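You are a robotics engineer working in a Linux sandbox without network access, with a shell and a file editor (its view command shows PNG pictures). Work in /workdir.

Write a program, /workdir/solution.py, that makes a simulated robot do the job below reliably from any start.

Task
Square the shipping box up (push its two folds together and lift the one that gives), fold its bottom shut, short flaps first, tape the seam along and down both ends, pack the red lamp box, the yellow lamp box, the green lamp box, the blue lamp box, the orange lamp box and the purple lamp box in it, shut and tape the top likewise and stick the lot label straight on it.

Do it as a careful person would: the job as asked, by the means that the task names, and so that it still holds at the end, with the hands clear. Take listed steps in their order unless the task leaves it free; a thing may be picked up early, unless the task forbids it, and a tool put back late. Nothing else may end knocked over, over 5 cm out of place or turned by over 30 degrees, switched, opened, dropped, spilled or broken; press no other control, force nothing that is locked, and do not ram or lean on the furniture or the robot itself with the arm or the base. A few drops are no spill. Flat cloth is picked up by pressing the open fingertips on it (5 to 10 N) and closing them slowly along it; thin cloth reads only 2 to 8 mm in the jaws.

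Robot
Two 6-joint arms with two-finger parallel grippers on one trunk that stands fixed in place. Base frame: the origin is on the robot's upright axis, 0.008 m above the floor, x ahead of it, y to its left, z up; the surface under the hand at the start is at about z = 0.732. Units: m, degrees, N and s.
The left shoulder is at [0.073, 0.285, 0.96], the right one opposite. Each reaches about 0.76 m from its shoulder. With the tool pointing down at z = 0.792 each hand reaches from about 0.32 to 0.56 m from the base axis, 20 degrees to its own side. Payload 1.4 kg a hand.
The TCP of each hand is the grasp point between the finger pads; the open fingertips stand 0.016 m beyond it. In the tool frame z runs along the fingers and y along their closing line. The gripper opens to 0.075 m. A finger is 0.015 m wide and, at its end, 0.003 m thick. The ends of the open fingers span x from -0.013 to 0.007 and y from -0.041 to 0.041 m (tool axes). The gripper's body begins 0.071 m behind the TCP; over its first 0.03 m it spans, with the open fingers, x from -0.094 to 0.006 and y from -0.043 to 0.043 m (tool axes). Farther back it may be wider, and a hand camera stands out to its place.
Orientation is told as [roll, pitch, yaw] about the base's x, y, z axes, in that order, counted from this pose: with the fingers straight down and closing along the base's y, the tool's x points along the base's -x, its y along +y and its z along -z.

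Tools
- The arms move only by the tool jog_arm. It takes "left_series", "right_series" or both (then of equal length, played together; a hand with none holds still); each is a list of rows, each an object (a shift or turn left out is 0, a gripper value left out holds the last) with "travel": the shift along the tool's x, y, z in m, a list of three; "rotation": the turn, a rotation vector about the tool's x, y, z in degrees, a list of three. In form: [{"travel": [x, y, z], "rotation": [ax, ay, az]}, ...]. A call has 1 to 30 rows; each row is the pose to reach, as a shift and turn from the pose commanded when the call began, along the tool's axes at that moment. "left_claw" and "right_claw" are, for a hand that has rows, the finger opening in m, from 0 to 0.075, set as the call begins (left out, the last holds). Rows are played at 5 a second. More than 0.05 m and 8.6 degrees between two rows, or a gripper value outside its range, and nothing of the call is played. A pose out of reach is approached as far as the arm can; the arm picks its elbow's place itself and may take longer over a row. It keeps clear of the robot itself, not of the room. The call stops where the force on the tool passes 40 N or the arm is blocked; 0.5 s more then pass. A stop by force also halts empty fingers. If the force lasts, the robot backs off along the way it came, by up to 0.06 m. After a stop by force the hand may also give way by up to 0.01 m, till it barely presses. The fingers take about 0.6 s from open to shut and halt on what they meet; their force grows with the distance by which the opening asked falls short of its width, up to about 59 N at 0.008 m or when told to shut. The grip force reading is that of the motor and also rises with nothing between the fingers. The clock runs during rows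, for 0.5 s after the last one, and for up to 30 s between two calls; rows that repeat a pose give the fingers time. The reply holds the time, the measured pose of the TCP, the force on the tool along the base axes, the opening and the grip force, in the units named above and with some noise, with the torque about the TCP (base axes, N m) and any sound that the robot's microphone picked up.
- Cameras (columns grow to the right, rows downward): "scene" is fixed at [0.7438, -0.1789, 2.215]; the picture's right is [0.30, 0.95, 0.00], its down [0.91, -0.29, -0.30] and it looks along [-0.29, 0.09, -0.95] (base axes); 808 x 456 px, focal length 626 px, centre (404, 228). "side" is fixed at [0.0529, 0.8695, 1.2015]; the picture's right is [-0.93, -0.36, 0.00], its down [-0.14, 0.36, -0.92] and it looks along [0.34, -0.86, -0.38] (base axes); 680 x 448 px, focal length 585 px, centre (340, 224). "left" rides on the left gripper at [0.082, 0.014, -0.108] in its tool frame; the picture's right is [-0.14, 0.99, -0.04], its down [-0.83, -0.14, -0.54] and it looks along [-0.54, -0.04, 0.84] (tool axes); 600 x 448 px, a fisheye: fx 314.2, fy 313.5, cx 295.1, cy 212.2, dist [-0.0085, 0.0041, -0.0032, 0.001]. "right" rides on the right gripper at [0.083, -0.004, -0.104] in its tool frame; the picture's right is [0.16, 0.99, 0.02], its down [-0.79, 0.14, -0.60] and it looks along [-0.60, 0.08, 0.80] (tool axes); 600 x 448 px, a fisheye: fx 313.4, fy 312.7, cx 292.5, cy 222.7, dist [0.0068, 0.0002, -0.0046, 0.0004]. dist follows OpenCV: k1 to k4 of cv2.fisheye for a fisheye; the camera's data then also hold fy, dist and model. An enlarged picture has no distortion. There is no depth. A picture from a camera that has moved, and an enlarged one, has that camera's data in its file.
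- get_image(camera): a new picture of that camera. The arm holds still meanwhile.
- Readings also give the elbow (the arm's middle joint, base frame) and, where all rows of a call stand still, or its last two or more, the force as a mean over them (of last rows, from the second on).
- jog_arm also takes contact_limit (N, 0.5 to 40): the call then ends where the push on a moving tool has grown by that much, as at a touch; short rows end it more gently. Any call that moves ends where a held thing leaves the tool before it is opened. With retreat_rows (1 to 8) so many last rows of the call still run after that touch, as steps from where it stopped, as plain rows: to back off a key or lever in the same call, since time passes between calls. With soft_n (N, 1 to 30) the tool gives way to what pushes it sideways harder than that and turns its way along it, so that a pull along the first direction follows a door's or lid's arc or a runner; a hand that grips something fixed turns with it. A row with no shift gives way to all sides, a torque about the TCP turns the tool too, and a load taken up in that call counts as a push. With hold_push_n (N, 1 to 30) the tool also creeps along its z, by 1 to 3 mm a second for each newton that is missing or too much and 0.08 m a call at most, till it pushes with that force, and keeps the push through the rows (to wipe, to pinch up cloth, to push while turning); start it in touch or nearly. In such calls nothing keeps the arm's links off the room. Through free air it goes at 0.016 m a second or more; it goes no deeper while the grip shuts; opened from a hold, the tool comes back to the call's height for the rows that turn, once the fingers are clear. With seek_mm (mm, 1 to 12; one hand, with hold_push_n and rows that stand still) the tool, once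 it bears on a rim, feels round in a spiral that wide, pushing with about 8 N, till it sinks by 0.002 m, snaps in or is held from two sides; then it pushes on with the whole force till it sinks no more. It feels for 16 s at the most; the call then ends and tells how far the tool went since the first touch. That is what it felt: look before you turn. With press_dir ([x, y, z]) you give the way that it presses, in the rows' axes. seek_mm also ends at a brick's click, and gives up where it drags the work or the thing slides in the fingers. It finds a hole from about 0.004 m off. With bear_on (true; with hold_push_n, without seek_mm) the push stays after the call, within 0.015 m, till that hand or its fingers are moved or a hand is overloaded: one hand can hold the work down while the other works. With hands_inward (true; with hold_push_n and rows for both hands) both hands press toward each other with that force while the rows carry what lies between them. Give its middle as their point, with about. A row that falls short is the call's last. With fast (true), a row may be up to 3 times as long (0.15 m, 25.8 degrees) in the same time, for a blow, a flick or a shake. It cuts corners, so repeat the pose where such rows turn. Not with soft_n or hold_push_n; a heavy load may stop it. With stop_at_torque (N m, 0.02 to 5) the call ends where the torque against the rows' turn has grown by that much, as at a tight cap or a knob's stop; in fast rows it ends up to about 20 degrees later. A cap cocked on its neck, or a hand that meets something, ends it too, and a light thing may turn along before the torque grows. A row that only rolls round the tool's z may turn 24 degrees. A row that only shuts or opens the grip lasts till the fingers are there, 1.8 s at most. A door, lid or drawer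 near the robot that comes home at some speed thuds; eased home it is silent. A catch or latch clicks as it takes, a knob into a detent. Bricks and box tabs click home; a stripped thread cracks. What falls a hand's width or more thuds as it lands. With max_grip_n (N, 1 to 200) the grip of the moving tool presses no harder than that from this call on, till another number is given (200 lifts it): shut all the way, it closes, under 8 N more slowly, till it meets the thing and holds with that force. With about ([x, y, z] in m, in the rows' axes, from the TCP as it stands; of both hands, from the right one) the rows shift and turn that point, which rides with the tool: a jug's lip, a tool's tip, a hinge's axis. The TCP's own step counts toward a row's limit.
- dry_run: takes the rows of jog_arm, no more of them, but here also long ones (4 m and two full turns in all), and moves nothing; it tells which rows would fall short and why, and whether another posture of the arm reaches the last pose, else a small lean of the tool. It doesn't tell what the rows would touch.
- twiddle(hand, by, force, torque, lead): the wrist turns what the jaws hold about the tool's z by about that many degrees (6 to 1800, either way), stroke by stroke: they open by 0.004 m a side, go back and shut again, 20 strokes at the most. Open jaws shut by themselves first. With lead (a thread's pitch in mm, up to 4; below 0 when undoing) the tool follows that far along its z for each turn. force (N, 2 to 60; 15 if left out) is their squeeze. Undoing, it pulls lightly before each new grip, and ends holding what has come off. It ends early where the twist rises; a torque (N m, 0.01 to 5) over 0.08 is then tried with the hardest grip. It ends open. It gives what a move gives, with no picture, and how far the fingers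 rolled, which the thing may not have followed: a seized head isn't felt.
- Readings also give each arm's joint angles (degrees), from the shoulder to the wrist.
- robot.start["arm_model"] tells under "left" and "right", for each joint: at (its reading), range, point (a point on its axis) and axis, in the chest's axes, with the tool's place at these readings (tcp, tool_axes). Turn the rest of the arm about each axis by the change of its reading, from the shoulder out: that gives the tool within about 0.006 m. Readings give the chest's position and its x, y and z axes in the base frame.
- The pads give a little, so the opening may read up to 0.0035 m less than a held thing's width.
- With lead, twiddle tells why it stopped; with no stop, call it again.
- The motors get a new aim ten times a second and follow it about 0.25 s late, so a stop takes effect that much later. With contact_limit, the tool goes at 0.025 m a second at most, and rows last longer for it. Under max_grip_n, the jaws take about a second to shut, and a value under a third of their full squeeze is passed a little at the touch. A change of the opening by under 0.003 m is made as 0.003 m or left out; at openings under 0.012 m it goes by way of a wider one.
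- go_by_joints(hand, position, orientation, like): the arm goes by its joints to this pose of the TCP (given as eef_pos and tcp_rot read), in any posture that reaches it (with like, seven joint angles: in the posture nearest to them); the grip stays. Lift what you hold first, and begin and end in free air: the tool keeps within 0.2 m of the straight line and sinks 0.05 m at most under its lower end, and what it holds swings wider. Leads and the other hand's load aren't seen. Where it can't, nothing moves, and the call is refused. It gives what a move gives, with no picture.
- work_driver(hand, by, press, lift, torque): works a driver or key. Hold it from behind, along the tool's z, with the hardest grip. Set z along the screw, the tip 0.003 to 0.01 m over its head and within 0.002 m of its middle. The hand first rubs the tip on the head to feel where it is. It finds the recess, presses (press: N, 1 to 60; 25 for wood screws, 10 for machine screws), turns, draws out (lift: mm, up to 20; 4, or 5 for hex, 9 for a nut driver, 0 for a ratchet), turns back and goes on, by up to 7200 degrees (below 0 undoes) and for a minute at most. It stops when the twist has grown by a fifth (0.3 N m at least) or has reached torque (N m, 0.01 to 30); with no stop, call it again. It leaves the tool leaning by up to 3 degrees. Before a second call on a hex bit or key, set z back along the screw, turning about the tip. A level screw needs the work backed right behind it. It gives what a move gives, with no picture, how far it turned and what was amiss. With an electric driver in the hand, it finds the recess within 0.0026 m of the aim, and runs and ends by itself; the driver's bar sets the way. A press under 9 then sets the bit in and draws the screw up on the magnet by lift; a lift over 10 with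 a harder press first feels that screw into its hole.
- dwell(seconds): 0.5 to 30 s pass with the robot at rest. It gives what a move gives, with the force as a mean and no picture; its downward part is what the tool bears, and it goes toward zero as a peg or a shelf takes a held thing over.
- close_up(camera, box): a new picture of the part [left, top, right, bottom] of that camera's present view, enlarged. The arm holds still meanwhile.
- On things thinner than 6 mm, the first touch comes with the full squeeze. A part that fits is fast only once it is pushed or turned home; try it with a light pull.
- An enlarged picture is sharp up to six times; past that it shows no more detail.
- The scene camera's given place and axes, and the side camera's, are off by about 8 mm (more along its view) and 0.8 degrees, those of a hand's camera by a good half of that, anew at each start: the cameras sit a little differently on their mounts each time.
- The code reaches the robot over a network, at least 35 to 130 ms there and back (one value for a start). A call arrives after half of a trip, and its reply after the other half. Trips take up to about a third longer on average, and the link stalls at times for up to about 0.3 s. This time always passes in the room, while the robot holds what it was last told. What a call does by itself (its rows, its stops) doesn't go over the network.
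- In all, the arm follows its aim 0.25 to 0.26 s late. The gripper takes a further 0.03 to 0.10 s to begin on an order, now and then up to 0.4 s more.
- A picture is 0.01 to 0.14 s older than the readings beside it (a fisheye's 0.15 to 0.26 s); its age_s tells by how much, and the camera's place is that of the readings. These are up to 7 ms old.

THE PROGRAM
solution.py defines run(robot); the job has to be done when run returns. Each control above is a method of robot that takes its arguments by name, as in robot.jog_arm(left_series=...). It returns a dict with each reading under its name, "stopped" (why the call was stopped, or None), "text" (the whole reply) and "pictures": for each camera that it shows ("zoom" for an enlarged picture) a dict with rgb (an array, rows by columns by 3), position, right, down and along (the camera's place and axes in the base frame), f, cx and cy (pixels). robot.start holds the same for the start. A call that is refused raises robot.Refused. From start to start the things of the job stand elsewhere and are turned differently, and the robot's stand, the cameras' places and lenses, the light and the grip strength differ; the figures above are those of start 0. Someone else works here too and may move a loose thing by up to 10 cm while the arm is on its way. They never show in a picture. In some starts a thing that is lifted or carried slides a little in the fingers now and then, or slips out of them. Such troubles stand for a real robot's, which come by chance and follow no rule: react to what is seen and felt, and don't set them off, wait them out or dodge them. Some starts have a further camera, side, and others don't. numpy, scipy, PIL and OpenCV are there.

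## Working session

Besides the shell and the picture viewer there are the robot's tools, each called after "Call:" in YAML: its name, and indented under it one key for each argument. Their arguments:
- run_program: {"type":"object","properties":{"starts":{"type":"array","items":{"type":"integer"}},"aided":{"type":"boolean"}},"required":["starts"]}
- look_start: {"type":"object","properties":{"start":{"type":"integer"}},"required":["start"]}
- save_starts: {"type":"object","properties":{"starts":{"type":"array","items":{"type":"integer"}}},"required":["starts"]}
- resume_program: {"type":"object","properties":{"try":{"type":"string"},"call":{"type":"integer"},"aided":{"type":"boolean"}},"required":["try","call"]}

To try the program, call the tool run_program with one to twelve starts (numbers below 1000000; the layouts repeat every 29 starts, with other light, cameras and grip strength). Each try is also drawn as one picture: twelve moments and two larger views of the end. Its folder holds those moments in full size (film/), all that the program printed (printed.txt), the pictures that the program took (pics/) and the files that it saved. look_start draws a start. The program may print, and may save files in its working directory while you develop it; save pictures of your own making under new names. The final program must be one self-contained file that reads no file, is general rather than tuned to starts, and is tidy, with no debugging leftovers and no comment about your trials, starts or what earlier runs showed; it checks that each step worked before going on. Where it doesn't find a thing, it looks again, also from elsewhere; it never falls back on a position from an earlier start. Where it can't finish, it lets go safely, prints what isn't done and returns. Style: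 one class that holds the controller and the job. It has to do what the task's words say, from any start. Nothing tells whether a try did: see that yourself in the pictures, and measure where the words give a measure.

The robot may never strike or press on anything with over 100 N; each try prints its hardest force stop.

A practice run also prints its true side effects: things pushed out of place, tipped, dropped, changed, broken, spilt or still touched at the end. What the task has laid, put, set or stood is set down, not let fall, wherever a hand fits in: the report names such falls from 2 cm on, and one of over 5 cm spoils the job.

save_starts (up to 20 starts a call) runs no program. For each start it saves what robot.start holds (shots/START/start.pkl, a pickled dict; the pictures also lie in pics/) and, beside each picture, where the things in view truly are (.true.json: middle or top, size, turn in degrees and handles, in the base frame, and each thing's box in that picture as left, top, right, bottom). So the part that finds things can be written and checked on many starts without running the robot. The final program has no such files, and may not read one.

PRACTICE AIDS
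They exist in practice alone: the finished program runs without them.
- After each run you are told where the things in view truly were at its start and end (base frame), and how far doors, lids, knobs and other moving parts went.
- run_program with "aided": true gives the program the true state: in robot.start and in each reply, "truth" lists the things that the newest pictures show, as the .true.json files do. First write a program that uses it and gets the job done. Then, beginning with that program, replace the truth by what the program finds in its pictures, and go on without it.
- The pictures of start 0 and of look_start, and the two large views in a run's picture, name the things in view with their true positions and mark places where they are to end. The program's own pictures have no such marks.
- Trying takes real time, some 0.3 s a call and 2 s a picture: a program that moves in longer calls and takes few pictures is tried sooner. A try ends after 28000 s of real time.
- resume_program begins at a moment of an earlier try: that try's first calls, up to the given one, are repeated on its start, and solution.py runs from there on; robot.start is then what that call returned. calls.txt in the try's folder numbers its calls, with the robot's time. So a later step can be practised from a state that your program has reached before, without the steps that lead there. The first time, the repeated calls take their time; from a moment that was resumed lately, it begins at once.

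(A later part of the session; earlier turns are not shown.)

View /workdir/view/a.png

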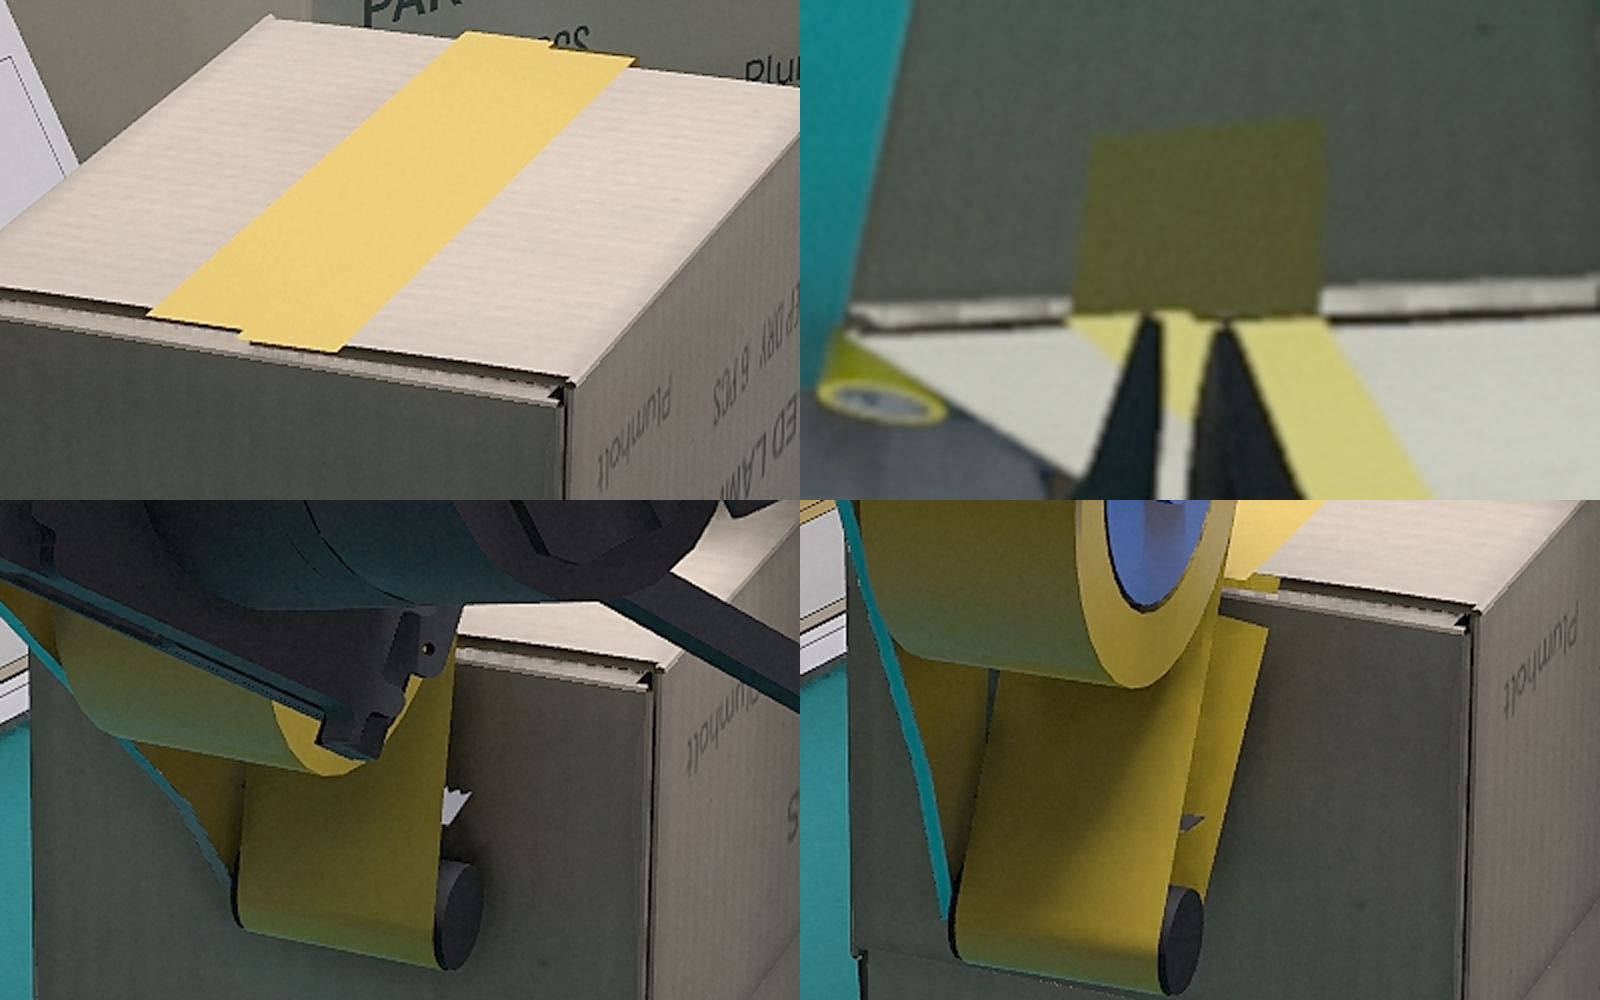

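```bash
cd /workdir && ls exp tools && ls -d tries/* 2>/dev/null | tail -5; ls
```

```text
exp:
e1.py
e10.py
e11.py
e12.py
e13.py
e14.py
e15.py
e16.py
e17.py
e18.py
e19.py
e2.py
e20.py
e21.py
e22.py
e23.py
e24.py
e25.py
e26.py
e27.py
e28.py
e29.py
e3.py
e30.py
e31.py
e32.py
e33.py
e34.py
e35.py
e36.py
e37.py
e38.py
e39.py
e4.py
e40.py
e5.py
e6.py
e7.py
e8.py
e9.py
gunhead.py
lib0.py

tools:
cam.py
draw.py
dry.py
last.sh
mk.py
mont.py
ortho.py
truth.py
exp
pics
runs
shots
solution.py
start0
tools
view
```

```bash
cd /workdir && cat exp/lib0.py
```

```text
import numpy as np, cv2, pickle, time
from scipy.optimize import least_squares
from scipy.spatial.transform import Rotation as Rot
np.set_printoptions(precision=4,suppress=True,linewidth=170)
_f=open('out.txt','w') if __name__!='lib0' else None
def P(*a): print(*a,file=_f,flush=True)
DOWN=np.diag([-1.,1,-1])
def rv(v,deg=True): return Rot.from_rotvec(np.asarray(v,float),degrees=deg).as_matrix()
def tov(R): return Rot.from_matrix(R).as_rotvec(degrees=True)
def rpy(r,p,y): return Rot.from_euler('xyz',[r,p,y],degrees=True).as_matrix()@DOWN
def torpy(R): return Rot.from_matrix(R@DOWN).as_euler('xyz',degrees=True)
def unit(v): v=np.asarray(v,float); return v/np.linalg.norm(v)
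def V(*a): return np.array(a,float)
def frame(z,y):
    z=unit(z); y=np.asarray(y,float); y=unit(y-z*(y@z)); return np.stack([np.cross(y,z),y,z],1)
def sang(a,b,n): return np.degrees(np.arctan2(np.cross(a,b)@n,a@b-(a@n)*(b@n)))
class Arm:
    def __init__(s,m,chest=(0,0,0.96)):
        I=[0,1,3,4,5,6]; c=np.array(chest)
        s.q0=np.array(m['at'])[I]; s.rng=np.array(m['range'])[I]
        s.P=np.array(m['point'])[I]+c; s.A=np.array([unit(m['axis'][i]) for i in I])
        s.p0=np.array(m['tcp'])+c
        s.R0=Rot.from_matrix(np.array(m['tool_axes']).T).as_matrix()
        s.W0=s.P[5]+s.A[5]*((s.P[4]-s.P[5])@s.A[5])
        s.w=s.R0.T@(s.W0-s.p0)
        n=s.A[1]; f=lambda v:v-n*(v@n)
        s.l1=np.linalg.norm(f(s.P[2]-s.P[1])); s.l2=np.linalg.norm(f(s.P[3]-s.P[2])); s.l3=np.linalg.norm(f(s.W0-s.P[3]))
        s.e0=np.cross(n,[0,0,1]); s.l0=(s.P[1]-s.P[0])@s.e0
        s.sign=np.array([s.A[0][2],1,1,1,np.sign(s.A[4]@np.cross(n,s.W0-s.P[3])),np.sign(s.A[5]@s.R0[:,2])])
        s.g0=s.geo(s.p0,s.R0)[0]
    def fk(s,q,pts=False):
        R=np.eye(3);t=np.zeros(3);out=[];ax=[]
        for P,A,d in zip(s.P,s.A,np.asarray(q)-s.q0):
            out.append(R@P+t); ax.append(R@A)
            r=rv(A*d); t=R@(P-r@P)+t; R=R@r
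        if pts: return R@s.p0+t,R@s.R0,np.array(out),np.array(ax)
        return R@s.p0+t,R@s.R0
    def geo(s,p,R):
        W=p+R@s.w; d=W-s.P[0]; az=np.arctan2(d[1],d[0]); e=V(np.cos(az),np.sin(az),0); n=V(-e[1],e[0],0)
        z=R[:,2]; u=unit(z-n*(z@n)); a5=np.cross(n,u)
        K=W-s.l3*u; r=(K-s.P[0])@e-s.l0; h=K[2]-s.P[1][2]; D=np.hypot(r,h)
        slack=s.l1+s.l2-D; D=min(D,s.l1+s.l2-1e-6); D=max(D,0.02)
        b=np.arccos(np.clip((s.l1**2+D*D-s.l2**2)/(2*s.l1*D),-1,1)); c=np.arccos(np.clip((s.l2**2+D*D-s.l1**2)/(2*s.l2*D),-1,1))
        el=np.arctan2(h,r); p1=-(el+b); p2=-(el-c); p3=np.arctan2(-u[2],u@e)
        return np.r_[np.degrees([az,p1,p2-p1,p3-p2]),sang(u,z,a5),sang(a5,R[:,0],z)],slack
    def ik(s,p,R):
        g,slack=s.geo(np.asarray(p,float),R)
        mid=s.rng.mean(1); q=(s.q0+s.sign*(g-s.g0)-mid+180)%360-180+mid
        return q,min((q-s.rng[:,0]).min(),(s.rng[:,1]-q).min(),slack*1000)
    def near(s,p,R,m=1.5):
        q,g=s.ik(p,R)
        if g>=m: return p,R
        lo,hi=s.rng[:,0]+m,s.rng[:,1]-m; lo[2]=max(lo[2],24); t=p+0.016*R[:,2]
        def f(q): a,A=s.fk(q); return np.r_[(a+0.016*A[:,2]-t)*1000,0.25*tov(A@R.T)]
        return s.fk(least_squares(f,np.clip(q,lo+.1,hi-.1),bounds=(lo,hi),max_nfev=25).x)
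class Bot:
    def __init__(s,robot,model=None):
        s.robot=robot; s.r=robot.start; s.n=0
        s.model=s.r.get('arm_model') or model; s.truth={t['name']:t for t in s.r.get('truth',[])}; s.cams=dict(s.r['pictures'])
        s.arm={h:Arm(s.model[h]) for h in('left','right')}
        s.log=[]; s.n0=0
        if 'left_eef_pos' in s.r: s.cmd={h:s.pose(h) for h in s.arm}
    def pose(s,h): return np.array(s.r[h+'_eef_pos']),rpy(*s.r[h+'_tcp_rot'])
    def q(s,h): return np.array(s.r[h+'_joint angles'])[[0,1,3,4,5,6]]
    def call(s,name,**k):
        r=getattr(s.robot,name)(**k); s.n+=1
        if 'left_eef_pos' in r: s.r=r
        if 'truth' in r: s.truth={t['name']:t for t in r['truth']}
        s.log.append((name,k,{a:b for a,b in r.items() if a!='pictures'},dict(s.cmd)))
        return r
    def show(s,tag='',hands=('left','right')):
        for h in hands:
            p,R=s.pose(h);c,C=s.cmd[h]
            P(f'[{s.n}] {tag} {h[0]} p',p,'err mm',np.round((p-c)*1000,1),'deg',np.round(tov(R@C.T),1),'F',s.r[h+'_ft_force'],'w',s.r[h+'_gripper_width'],s.r['stopped'] or '')
    def pic(s,cam): return s.call('get_image',camera=cam)['pictures'][cam]
    def zoom(s,cam,X,size,info=None):
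        if cam not in s.cams: s.cams[cam]=s.pic(cam)
        p=s.cams[cam]; d=np.asarray(X)-p['position']; z=d@p['along']
        u=p['cx']+p['f']*(d@p['right'])/z; v=p['cy']+p['f']*(d@p['down'])/z; a=p['f']*size/z/2
        W,H=2*p['cx'],2*p['cy']; a=min(a,H/2); b=a*W/H; u=np.clip(u,b,W-b); v=np.clip(v,a,H-a)
        return s.call('close_up',camera=cam,box=[int(u-b),int(v-a),int(u+b),int(v+a)])['pictures']['zoom']
    def move(s,step=0.03,turn=7,claw={},opt={},raw=False,**ways):
        """ways: hand -> list of (p,R) way poses (equal counts)"""
        ways={h:([w] if isinstance(w,tuple) else list(w)) for h,w in ways.items()}
        rows={h:[] for h in ways}; last={h:s.cmd[h] for h in ways}
        for k in range(len(next(iter(ways.values())))):
            n=1
            for h in ways:
                p,R=ways[h][k]; n=max(n,np.ceil(np.linalg.norm(p-last[h][0])/step-1e-6),np.ceil(np.linalg.norm(tov(R@last[h][1].T))/turn-1e-6))
            for h in ways:
                p,R=ways[h][k]; p=np.asarray(p,float); a,A=last[h]; w=tov(R@A.T)
                rows[h]+=[(a+(p-a)*t,rv(w*t)@A) for t in np.arange(1,n+1)/n]; last[h]=(p,R)
        for h in ([] if raw else rows):
            m=[s.arm[h].ik(*x) for x in rows[h]]; i=np.argmin([x[1] for x in m])
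            if m[i][1]<0: P('!! out of reach',h,i,len(m),m[i][0].round(0),round(m[i][1],1))
            rows[h]=[s.arm[h].near(*x) for x in rows[h]]
        for h in rows:
            x=[s.cmd[h]]+rows[h]
            if any(np.linalg.norm(a[0]-c[0])>0.048 or np.linalg.norm(tov(a[1]@c[1].T))>8.4 for a,c in zip(x,x[1:])): return s.move(0.045,8,claw,opt,True,**rows)
        N=len(next(iter(rows.values())))
        i=-30
        while i+30<N:
            i+=30; k=dict(opt)
            for h in rows:
                a,A=s.cmd[h]
                k[h+'_series']=[{'travel':(A.T@(p-a)).tolist(),'rotation':tov(A.T@R).tolist()} for p,R in rows[h][i:i+30]]
                if h in claw: k[h+'_claw']=claw[h]
                s.cmd[h]=rows[h][i:i+30][-1]
            r=s.call('jog_arm',**k)
            if 'out of reach' in r['text']: P('!!!! SHORT',[l for l in r['text'].split('\n') if 'out of reach' in l]); s.save(); raise SystemError('short')
            if r['stopped']:
                P('STOP',r['stopped'])
                s.call('dwell',seconds=0.8)
                for h in s.arm: s.cmd[h]=s.pose(h)
                if 'held thing' not in r['stopped']: break
                k=int(r['stopped'].split()[3]); i+=k-1
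                return s.move(step,turn,claw,opt,True,**{h:rows[h][i:] for h in rows})
        return r
    def grip(s,h,w,n=3,**opt): return s.move(claw={h:w},opt=opt,**{h:[s.cmd[h]]*n})
    def goj(s,h,p,R):
        q,m=s.arm[h].ik(p,R)
        if m<0: P('!! goj out of reach',h,q,m)
        s.cmd[h]=(np.asarray(p,float),R)
        return s.call('go_by_joints',hand=h,position=list(map(float,p)),orientation=torpy(R).tolist(),like=np.insert(q,2,0).tolist())
    def save(s): pickle.dump(dict(n0=s.n0,log=s.log,cmd=s.cmd,model=s.model),open('log.pkl','wb'))
    def tr(s,*keys):
        o=[]
        for n,t in s.truth.items():
            if n=='shipping box' or any(k in n for k in keys): o.append(f"{n}: {t.get('centre')} yaw {t.get('yaw')} tilt {t.get('tilt')} {t.get('handles','')}")
            elif 'now' in t: o.append(n[13:].replace(' flap','')+f" {t['now']}")
        P('   truth:','; '.join(o))
    def push(s,h,p,R,F,at=None,M=np.zeros(3)):
        """command that leaves the tool at (p,R) while it exerts F (at the point at)"""
        a=s.arm[h]; m=a.ik(p,R)[1]; q=a.ik(*a.near(p,R))[0]
        if m<0: P('!! push out of reach',h,q.round(0),m)
        p0,R0,Pt,A=a.fk(q,True); at=p if at is None else at
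        tau=np.array([A[i]@(np.cross(at-Pt[i],F)+M) for i in range(6)])
        return a.fk(q+np.degrees(tau/KP))
KP=V(80,80,80,10,10,10)
Z=V(0,0,1);X=V(1,0,0);Y=V(0,1,0)
def tip(p,R): return (p-0.016*R[:,2],R)
def project(p,X):
    X=np.asarray(X,float); d=X-p['position']
    x,y,z=d@p['right'],d@p['down'],d@p['along']
    if p.get('model')=='fisheye':
        r=np.hypot(x,y)+1e-12; th=np.arctan2(r,z); k=p['dist']
        td=th*(1+k[0]*th**2+k[1]*th**4+k[2]*th**6+k[3]*th**8)
        return np.stack([p['cx']+p['f']*td*x/r,p['cy']+p['fy']*td*y/r],-1)
    return np.stack([p['cx']+p['f']*x/z,p['cy']+p['f']*y/z],-1)
def hzoom(b,h,Xs,a=40):
    p=b.pic(h)
    for x in Xs:
        u,v=project(p,x); u=np.clip(u,a*4/3,600-a*4/3); v=np.clip(v,a,448-a)
        b.call('close_up',camera=h,box=[int(u-a*4/3),int(v-a),int(u+a*4/3),int(v+a)])
def tp(b,h): p,R=b.pose(h); return p+0.016*R[:,2]
def cs(t,e1,e2): return np.cos(np.radians(t))*e1+np.sin(np.radians(t))*e2
def short(b):
    t=b.truth; s=t.get('shipping box',{})
    P(f'  [{b.n}]',s.get('centre'),s.get('yaw'),s.get('tilt'),'th',[v['now'] for k,v in t.items() if 'wall' in k][:2],' '.join(k[13]+k.split()[3][0]+'='+str(v['now']) for k,v in sorted(t.items()) if 'flap' in k))
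ROLL=V(0.166,-0.030,0); COM=V(0.05,0.01,0)
def gunR(mot,lean):
    gx=-cs(lean,Z,mot); gz=np.cross(Z,mot); return np.stack([gx,np.cross(gz,gx),gz],1)
class Gun:
    def __init__(s,b,beta,G,W=4.0): s.b=b; s.T=rv(Y*-beta)@frame(-Z,Y); s.G=G; s.W=W
    def cmd(s,roller,Rg,F=V(0,0,0)):
        a=s.b.arm['left']; p=roller+Rg@(s.G-ROLL); R=Rg@s.T; q,m=a.ik(p,R)
        if m<0: P('!! gun out of reach',q.round(0),m)
        _,_,Pt,A=a.fk(q,True); c=roller+Rg@(COM-ROLL)
        tau=np.array([A[i]@(np.cross(roller-Pt[i],F)+np.cross(c-Pt[i],s.W*Z)) for i in range(6)])
        return a.fk(q+np.degrees(tau/KP))
    def now(s):
        p,R=s.b.pose('left'); Rg=R@s.T.T; return p-Rg@(s.G-ROLL),Rg
def seg(a,b,r0,r1=None,n=None):
    a,b=np.asarray(a,float),np.asarray(b,float); r1=r0 if r1 is None else r1
    n=n or int(np.ceil(np.linalg.norm(b-a)/max(0.008,min(r0,r1))))+1
    return np.c_[np.linspace(a,b,n),np.linspace(r0,r1,n)]
def hand_balls(w):
    B=[seg((-.044,0,-.17),(-.044,0,-.10),.031),seg((.088,0,-.113),(.088,0,-.113),.02,n=1),seg((-.02,0,-.125),(.07,0,-.115),.008)]
    for s in(-1,1):
        y=lambda t:s*(w/2+t)
        B+=[seg((.003,y(.0015),.014),(.003,y(.02),-.066),.002),seg((-.006,y(.0015),.014),(-.048,y(.012),-.037),.002),seg((-.048,y(.012),-.037),(-.092,y(.012),-.058),.003),
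            seg((.003,y(.0015),.014),(.003,y(.0015),-.066),.002),seg((-.006,y(.0015),.014),(-.048,y(.0015),-.037),.002),
            seg((0,y(.016),-.063),(-.089,y(.016),-.063),.006),seg((-.004,s*.033,-.08),(-.084,s*.033,-.08),.01)]
    B+=[seg((x,-.033,-.08),(x,.033,-.08),.01) for x in(-.004,-.044,-.084)]
    return np.vstack(B)
def place(B,p,R): return np.c_[B[:,:3]@R.T+p,B[:,3]]
def arm_balls(a,q,w):
    p,R,Pt,A=a.fk(q,True); W=p+R@a.w; n=A[1]
    J=[x-n*((x-W)@n) for x in Pt[1:4]]; f=unit(J[2]-J[1]); up=np.cross(f,n); out=np.cross(unit(W-J[2]),n)
    return np.vstack([seg(J[0],J[1],.045),seg(J[1]+.05*up,J[2],.04,.037),seg(J[2],W,.037),seg(W,W+.055*out,.033),place(hand_balls(w),p,R)])
GUNB=np.vstack([seg((-.115,0,0),(-.01,0,0),.016),seg((.166,-.03,-.018),(.166,-.03,.018),.0125),seg((.154,-.006,-.025),(.154,-.006,.025),.003)]+[seg((.059+.04*np.cos(t),.029+.04*np.sin(t),-.015),(.059+.04*np.cos(t),.029+.04*np.sin(t),.015),.0155) for t in np.arange(16)*np.pi/8])
def gap(A,B): return (np.linalg.norm(A[:,None,:3]-B[None,:,:3],axis=2)-A[:,3,None]-B[None,:,3]).min()
def boxgap(A,c,R,half):
    d=np.abs((A[:,:3]-c)@R)-half; return (np.linalg.norm(np.maximum(d,0),axis=1)+np.minimum(d.max(1),0)-A[:,3]).min()
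def jway(b,h,p,R):
    a=b.arm[h]; q0,q1=a.ik(*b.cmd[h])[0],a.ik(p,R)[0]; n=int(np.abs(q1-q0).max()/4)+2
    return [a.fk(q) for q in np.linspace(q0,q1,n)[1:-1]]+[(p,R)]
def reach(b,h,p,R,m=6):
    a=b.arm[h]; best=None
    for d in range(0,60,2):
        W=p+R@a.w-a.P[0]; n=unit(np.cross(W,Z)); x=tip(p,rv(n*d)@R); g=a.ik(*x)[1]
        if g>=m: return x
        if best is None or g>best[0]: best=(g,x)
    return best[1]
class Box:
    def __init__(s,b,top,sign=1): s.b=b; s.top=top; s.sign=sign
    def look(s,cam='side',size=0.3):
        if s.b.robot.__class__.__name__=='Fake': return
        b=s.b; b.zoom(cam,getattr(s,'c',V(0.41,0.05,s.top)),size); short(b); t=b.truth.get('shipping box inside'); f=b.truth.get('shipping box')
        if f and not t: y=(f['yaw']+145)%180-145; t=dict(yaw=y,top=V(*f['centre'])+0.077*s.sign*cs(y+90,X,Y))
        if t: s.set(t['top'],(t['yaw']+145)%180-145); P('    box',s.c,s.yaw,' tips',s.loc(tp(b,'left')),s.loc(tp(b,'right')),'F',(s.M@b.r['left_ft_force']).round(1),(s.M@b.r['right_ft_force']).round(1)) if 'left_eef_pos' in b.r else 0
        if f and abs(f['tilt']-90)>9: b.save(); raise SystemError('tilted')
    def set(s,c,yaw): s.c=V(c[0],c[1],s.top); s.yaw=yaw; s.u=cs(yaw,X,Y); s.a=np.cross(Z,s.u); s.M=np.array([s.u,s.a,Z])
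    def __call__(s,x,y,z): return s.c+V(x,y,z)@s.M
    def loc(s,p): return s.M@(p-s.c)
def ptip(b,h,p,R,F): return b.push(h,*tip(p,R),F,p)
def jac(b,h,q,at):
    _,_,Pt,A=b.arm[h].fk(q,True); return np.cross(A,at-Pt).T
def felt(b,h):
    """force that the tip exerts, from how far it trails its command"""
    q=b.q(h); at=tp(b,h); J=jac(b,h,q,at); c,C=b.cmd[h]; dq=np.radians(b.arm[h].ik(c,C)[0]-b.arm[h].ik(*b.pose(h))[0])
    return np.linalg.solve(J/KP@J.T,J@dq)
class Servo:
    def __init__(s,b,cap=12): s.b=b; s.F={'left':0*Z,'right':0*Z}; s.cap=cap
    def go(s,step=0.008,turn=5,gain=1,**k):
        b=s.b; b.move(step=step,turn=turn,**{h:ptip(b,h,p,R,s.F[h]) for h,(p,R) in k.items()})
        for h in k:
            F=s.F[h]+gain*(felt(b,h)-s.F[h]); s.F[h]=F*min(1,s.cap/(np.linalg.norm(F)+1e-9))
def plates(B,fl,H=0.1875):
    M=B.M.T; out=[(B(0,0,-H/2-0.002),M,V(.114,.079,H/2))]
    for k,n,d,z,half in(('l',-B.u,.112,-.004,.073),('r',B.u,.112,-.004,.073),('f',-B.a,.077,0,.11),('b',B.a,.077,0,.11)):
        e=cs(fl[k],Z,-n); w=np.cross(Z,n); out.append((B(0,0,z)+d*n+.0375*e,np.stack([e,w,np.cross(e,w)],1),V(.0375,half,.002)))
    return out
class Flap:
    def __init__(s,b,B,h,k,sk,off=0.005,sl=20):
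        s.sl=sl
        s.b,s.B,s.h,s.k,s.sk,s.off=b,B,h,k,sk,off
    def geo(s):
        B=s.B; n,d,z,M={'l':(-B.u,.112,-.004,.27),'r':(B.u,.112,-.004,.27),'f':(-B.a,.077,0,.42),'b':(B.a,.077,0,.42)}[s.k]
        C=B(0,0,z)+d*n; w=np.cross(Z,n); w=w*np.sign(w@(C-s.b.arm[s.h].P[0])); return C+s.off*w,n,w,M/0.42
    def ori(s,sl,sk):
        C,n,w,m=s.geo(); N=-cs(sl,Z,n); D=cs(sk,cs(sl,n,-Z),w); R=frame(cs(13,D,N),N)
        return R if R[:,0]@w<0 else R@rv(Z*180)
    def edge(s,al,F,up=0):
        C,n,w,m=s.geo(); E=C+0.075*cs(al,Z,-n)+up*Z; p=E+0.027*cs(s.sl,n,-Z)+0.003*cs(s.sl,Z,n)
        return s.b.push(s.h,*tip(p,s.ori(s.sl,s.sk)),-F*m*cs(10,Z,n),E)
    def face(s,al,F,sl,up=0,sk=None):
        C,n,w,m=s.geo(); p=C+0.054*cs(al,Z,-n)+0.004*Z+up*Z
        return ptip(s.b,s.h,p,s.ori(sl,s.sk*0.5 if sk is None else sk),-F*m*Z)
def guntruth(t,R0):
    c,h=V(*t['centre']),V(*t['handles'][0])
    def f(w):
        R=rv(w)@R0
        return np.r_[(R@V(0.0929,0.016,0)-(c-h))*1000/0.5,(np.degrees(np.arccos(R[2,2]))-t['tilt'])/0.3,((np.degrees(np.arctan2(R[1,0],R[0,0]))-t['yaw']+90)%180-90)/0.3]
    o=least_squares(f,np.zeros(3)); R=rv(o.x)@R0
    return (c+h)/2+R@(ROLL-V(-0.0175,0.008,0)),R
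def gunfit(g):
    t=g.b.truth.get('blue tape gun') or next((v for k,v in g.b.truth.items() if 'gun' in k),None)
    if not t or g.b.robot.__class__.__name__=="Fake": return
    r,Rg=guntruth(t,g.now()[1]); p,R=g.b.pose('left'); g.T=Rg.T@R; g.G=ROLL+Rg.T@(p-r)
```

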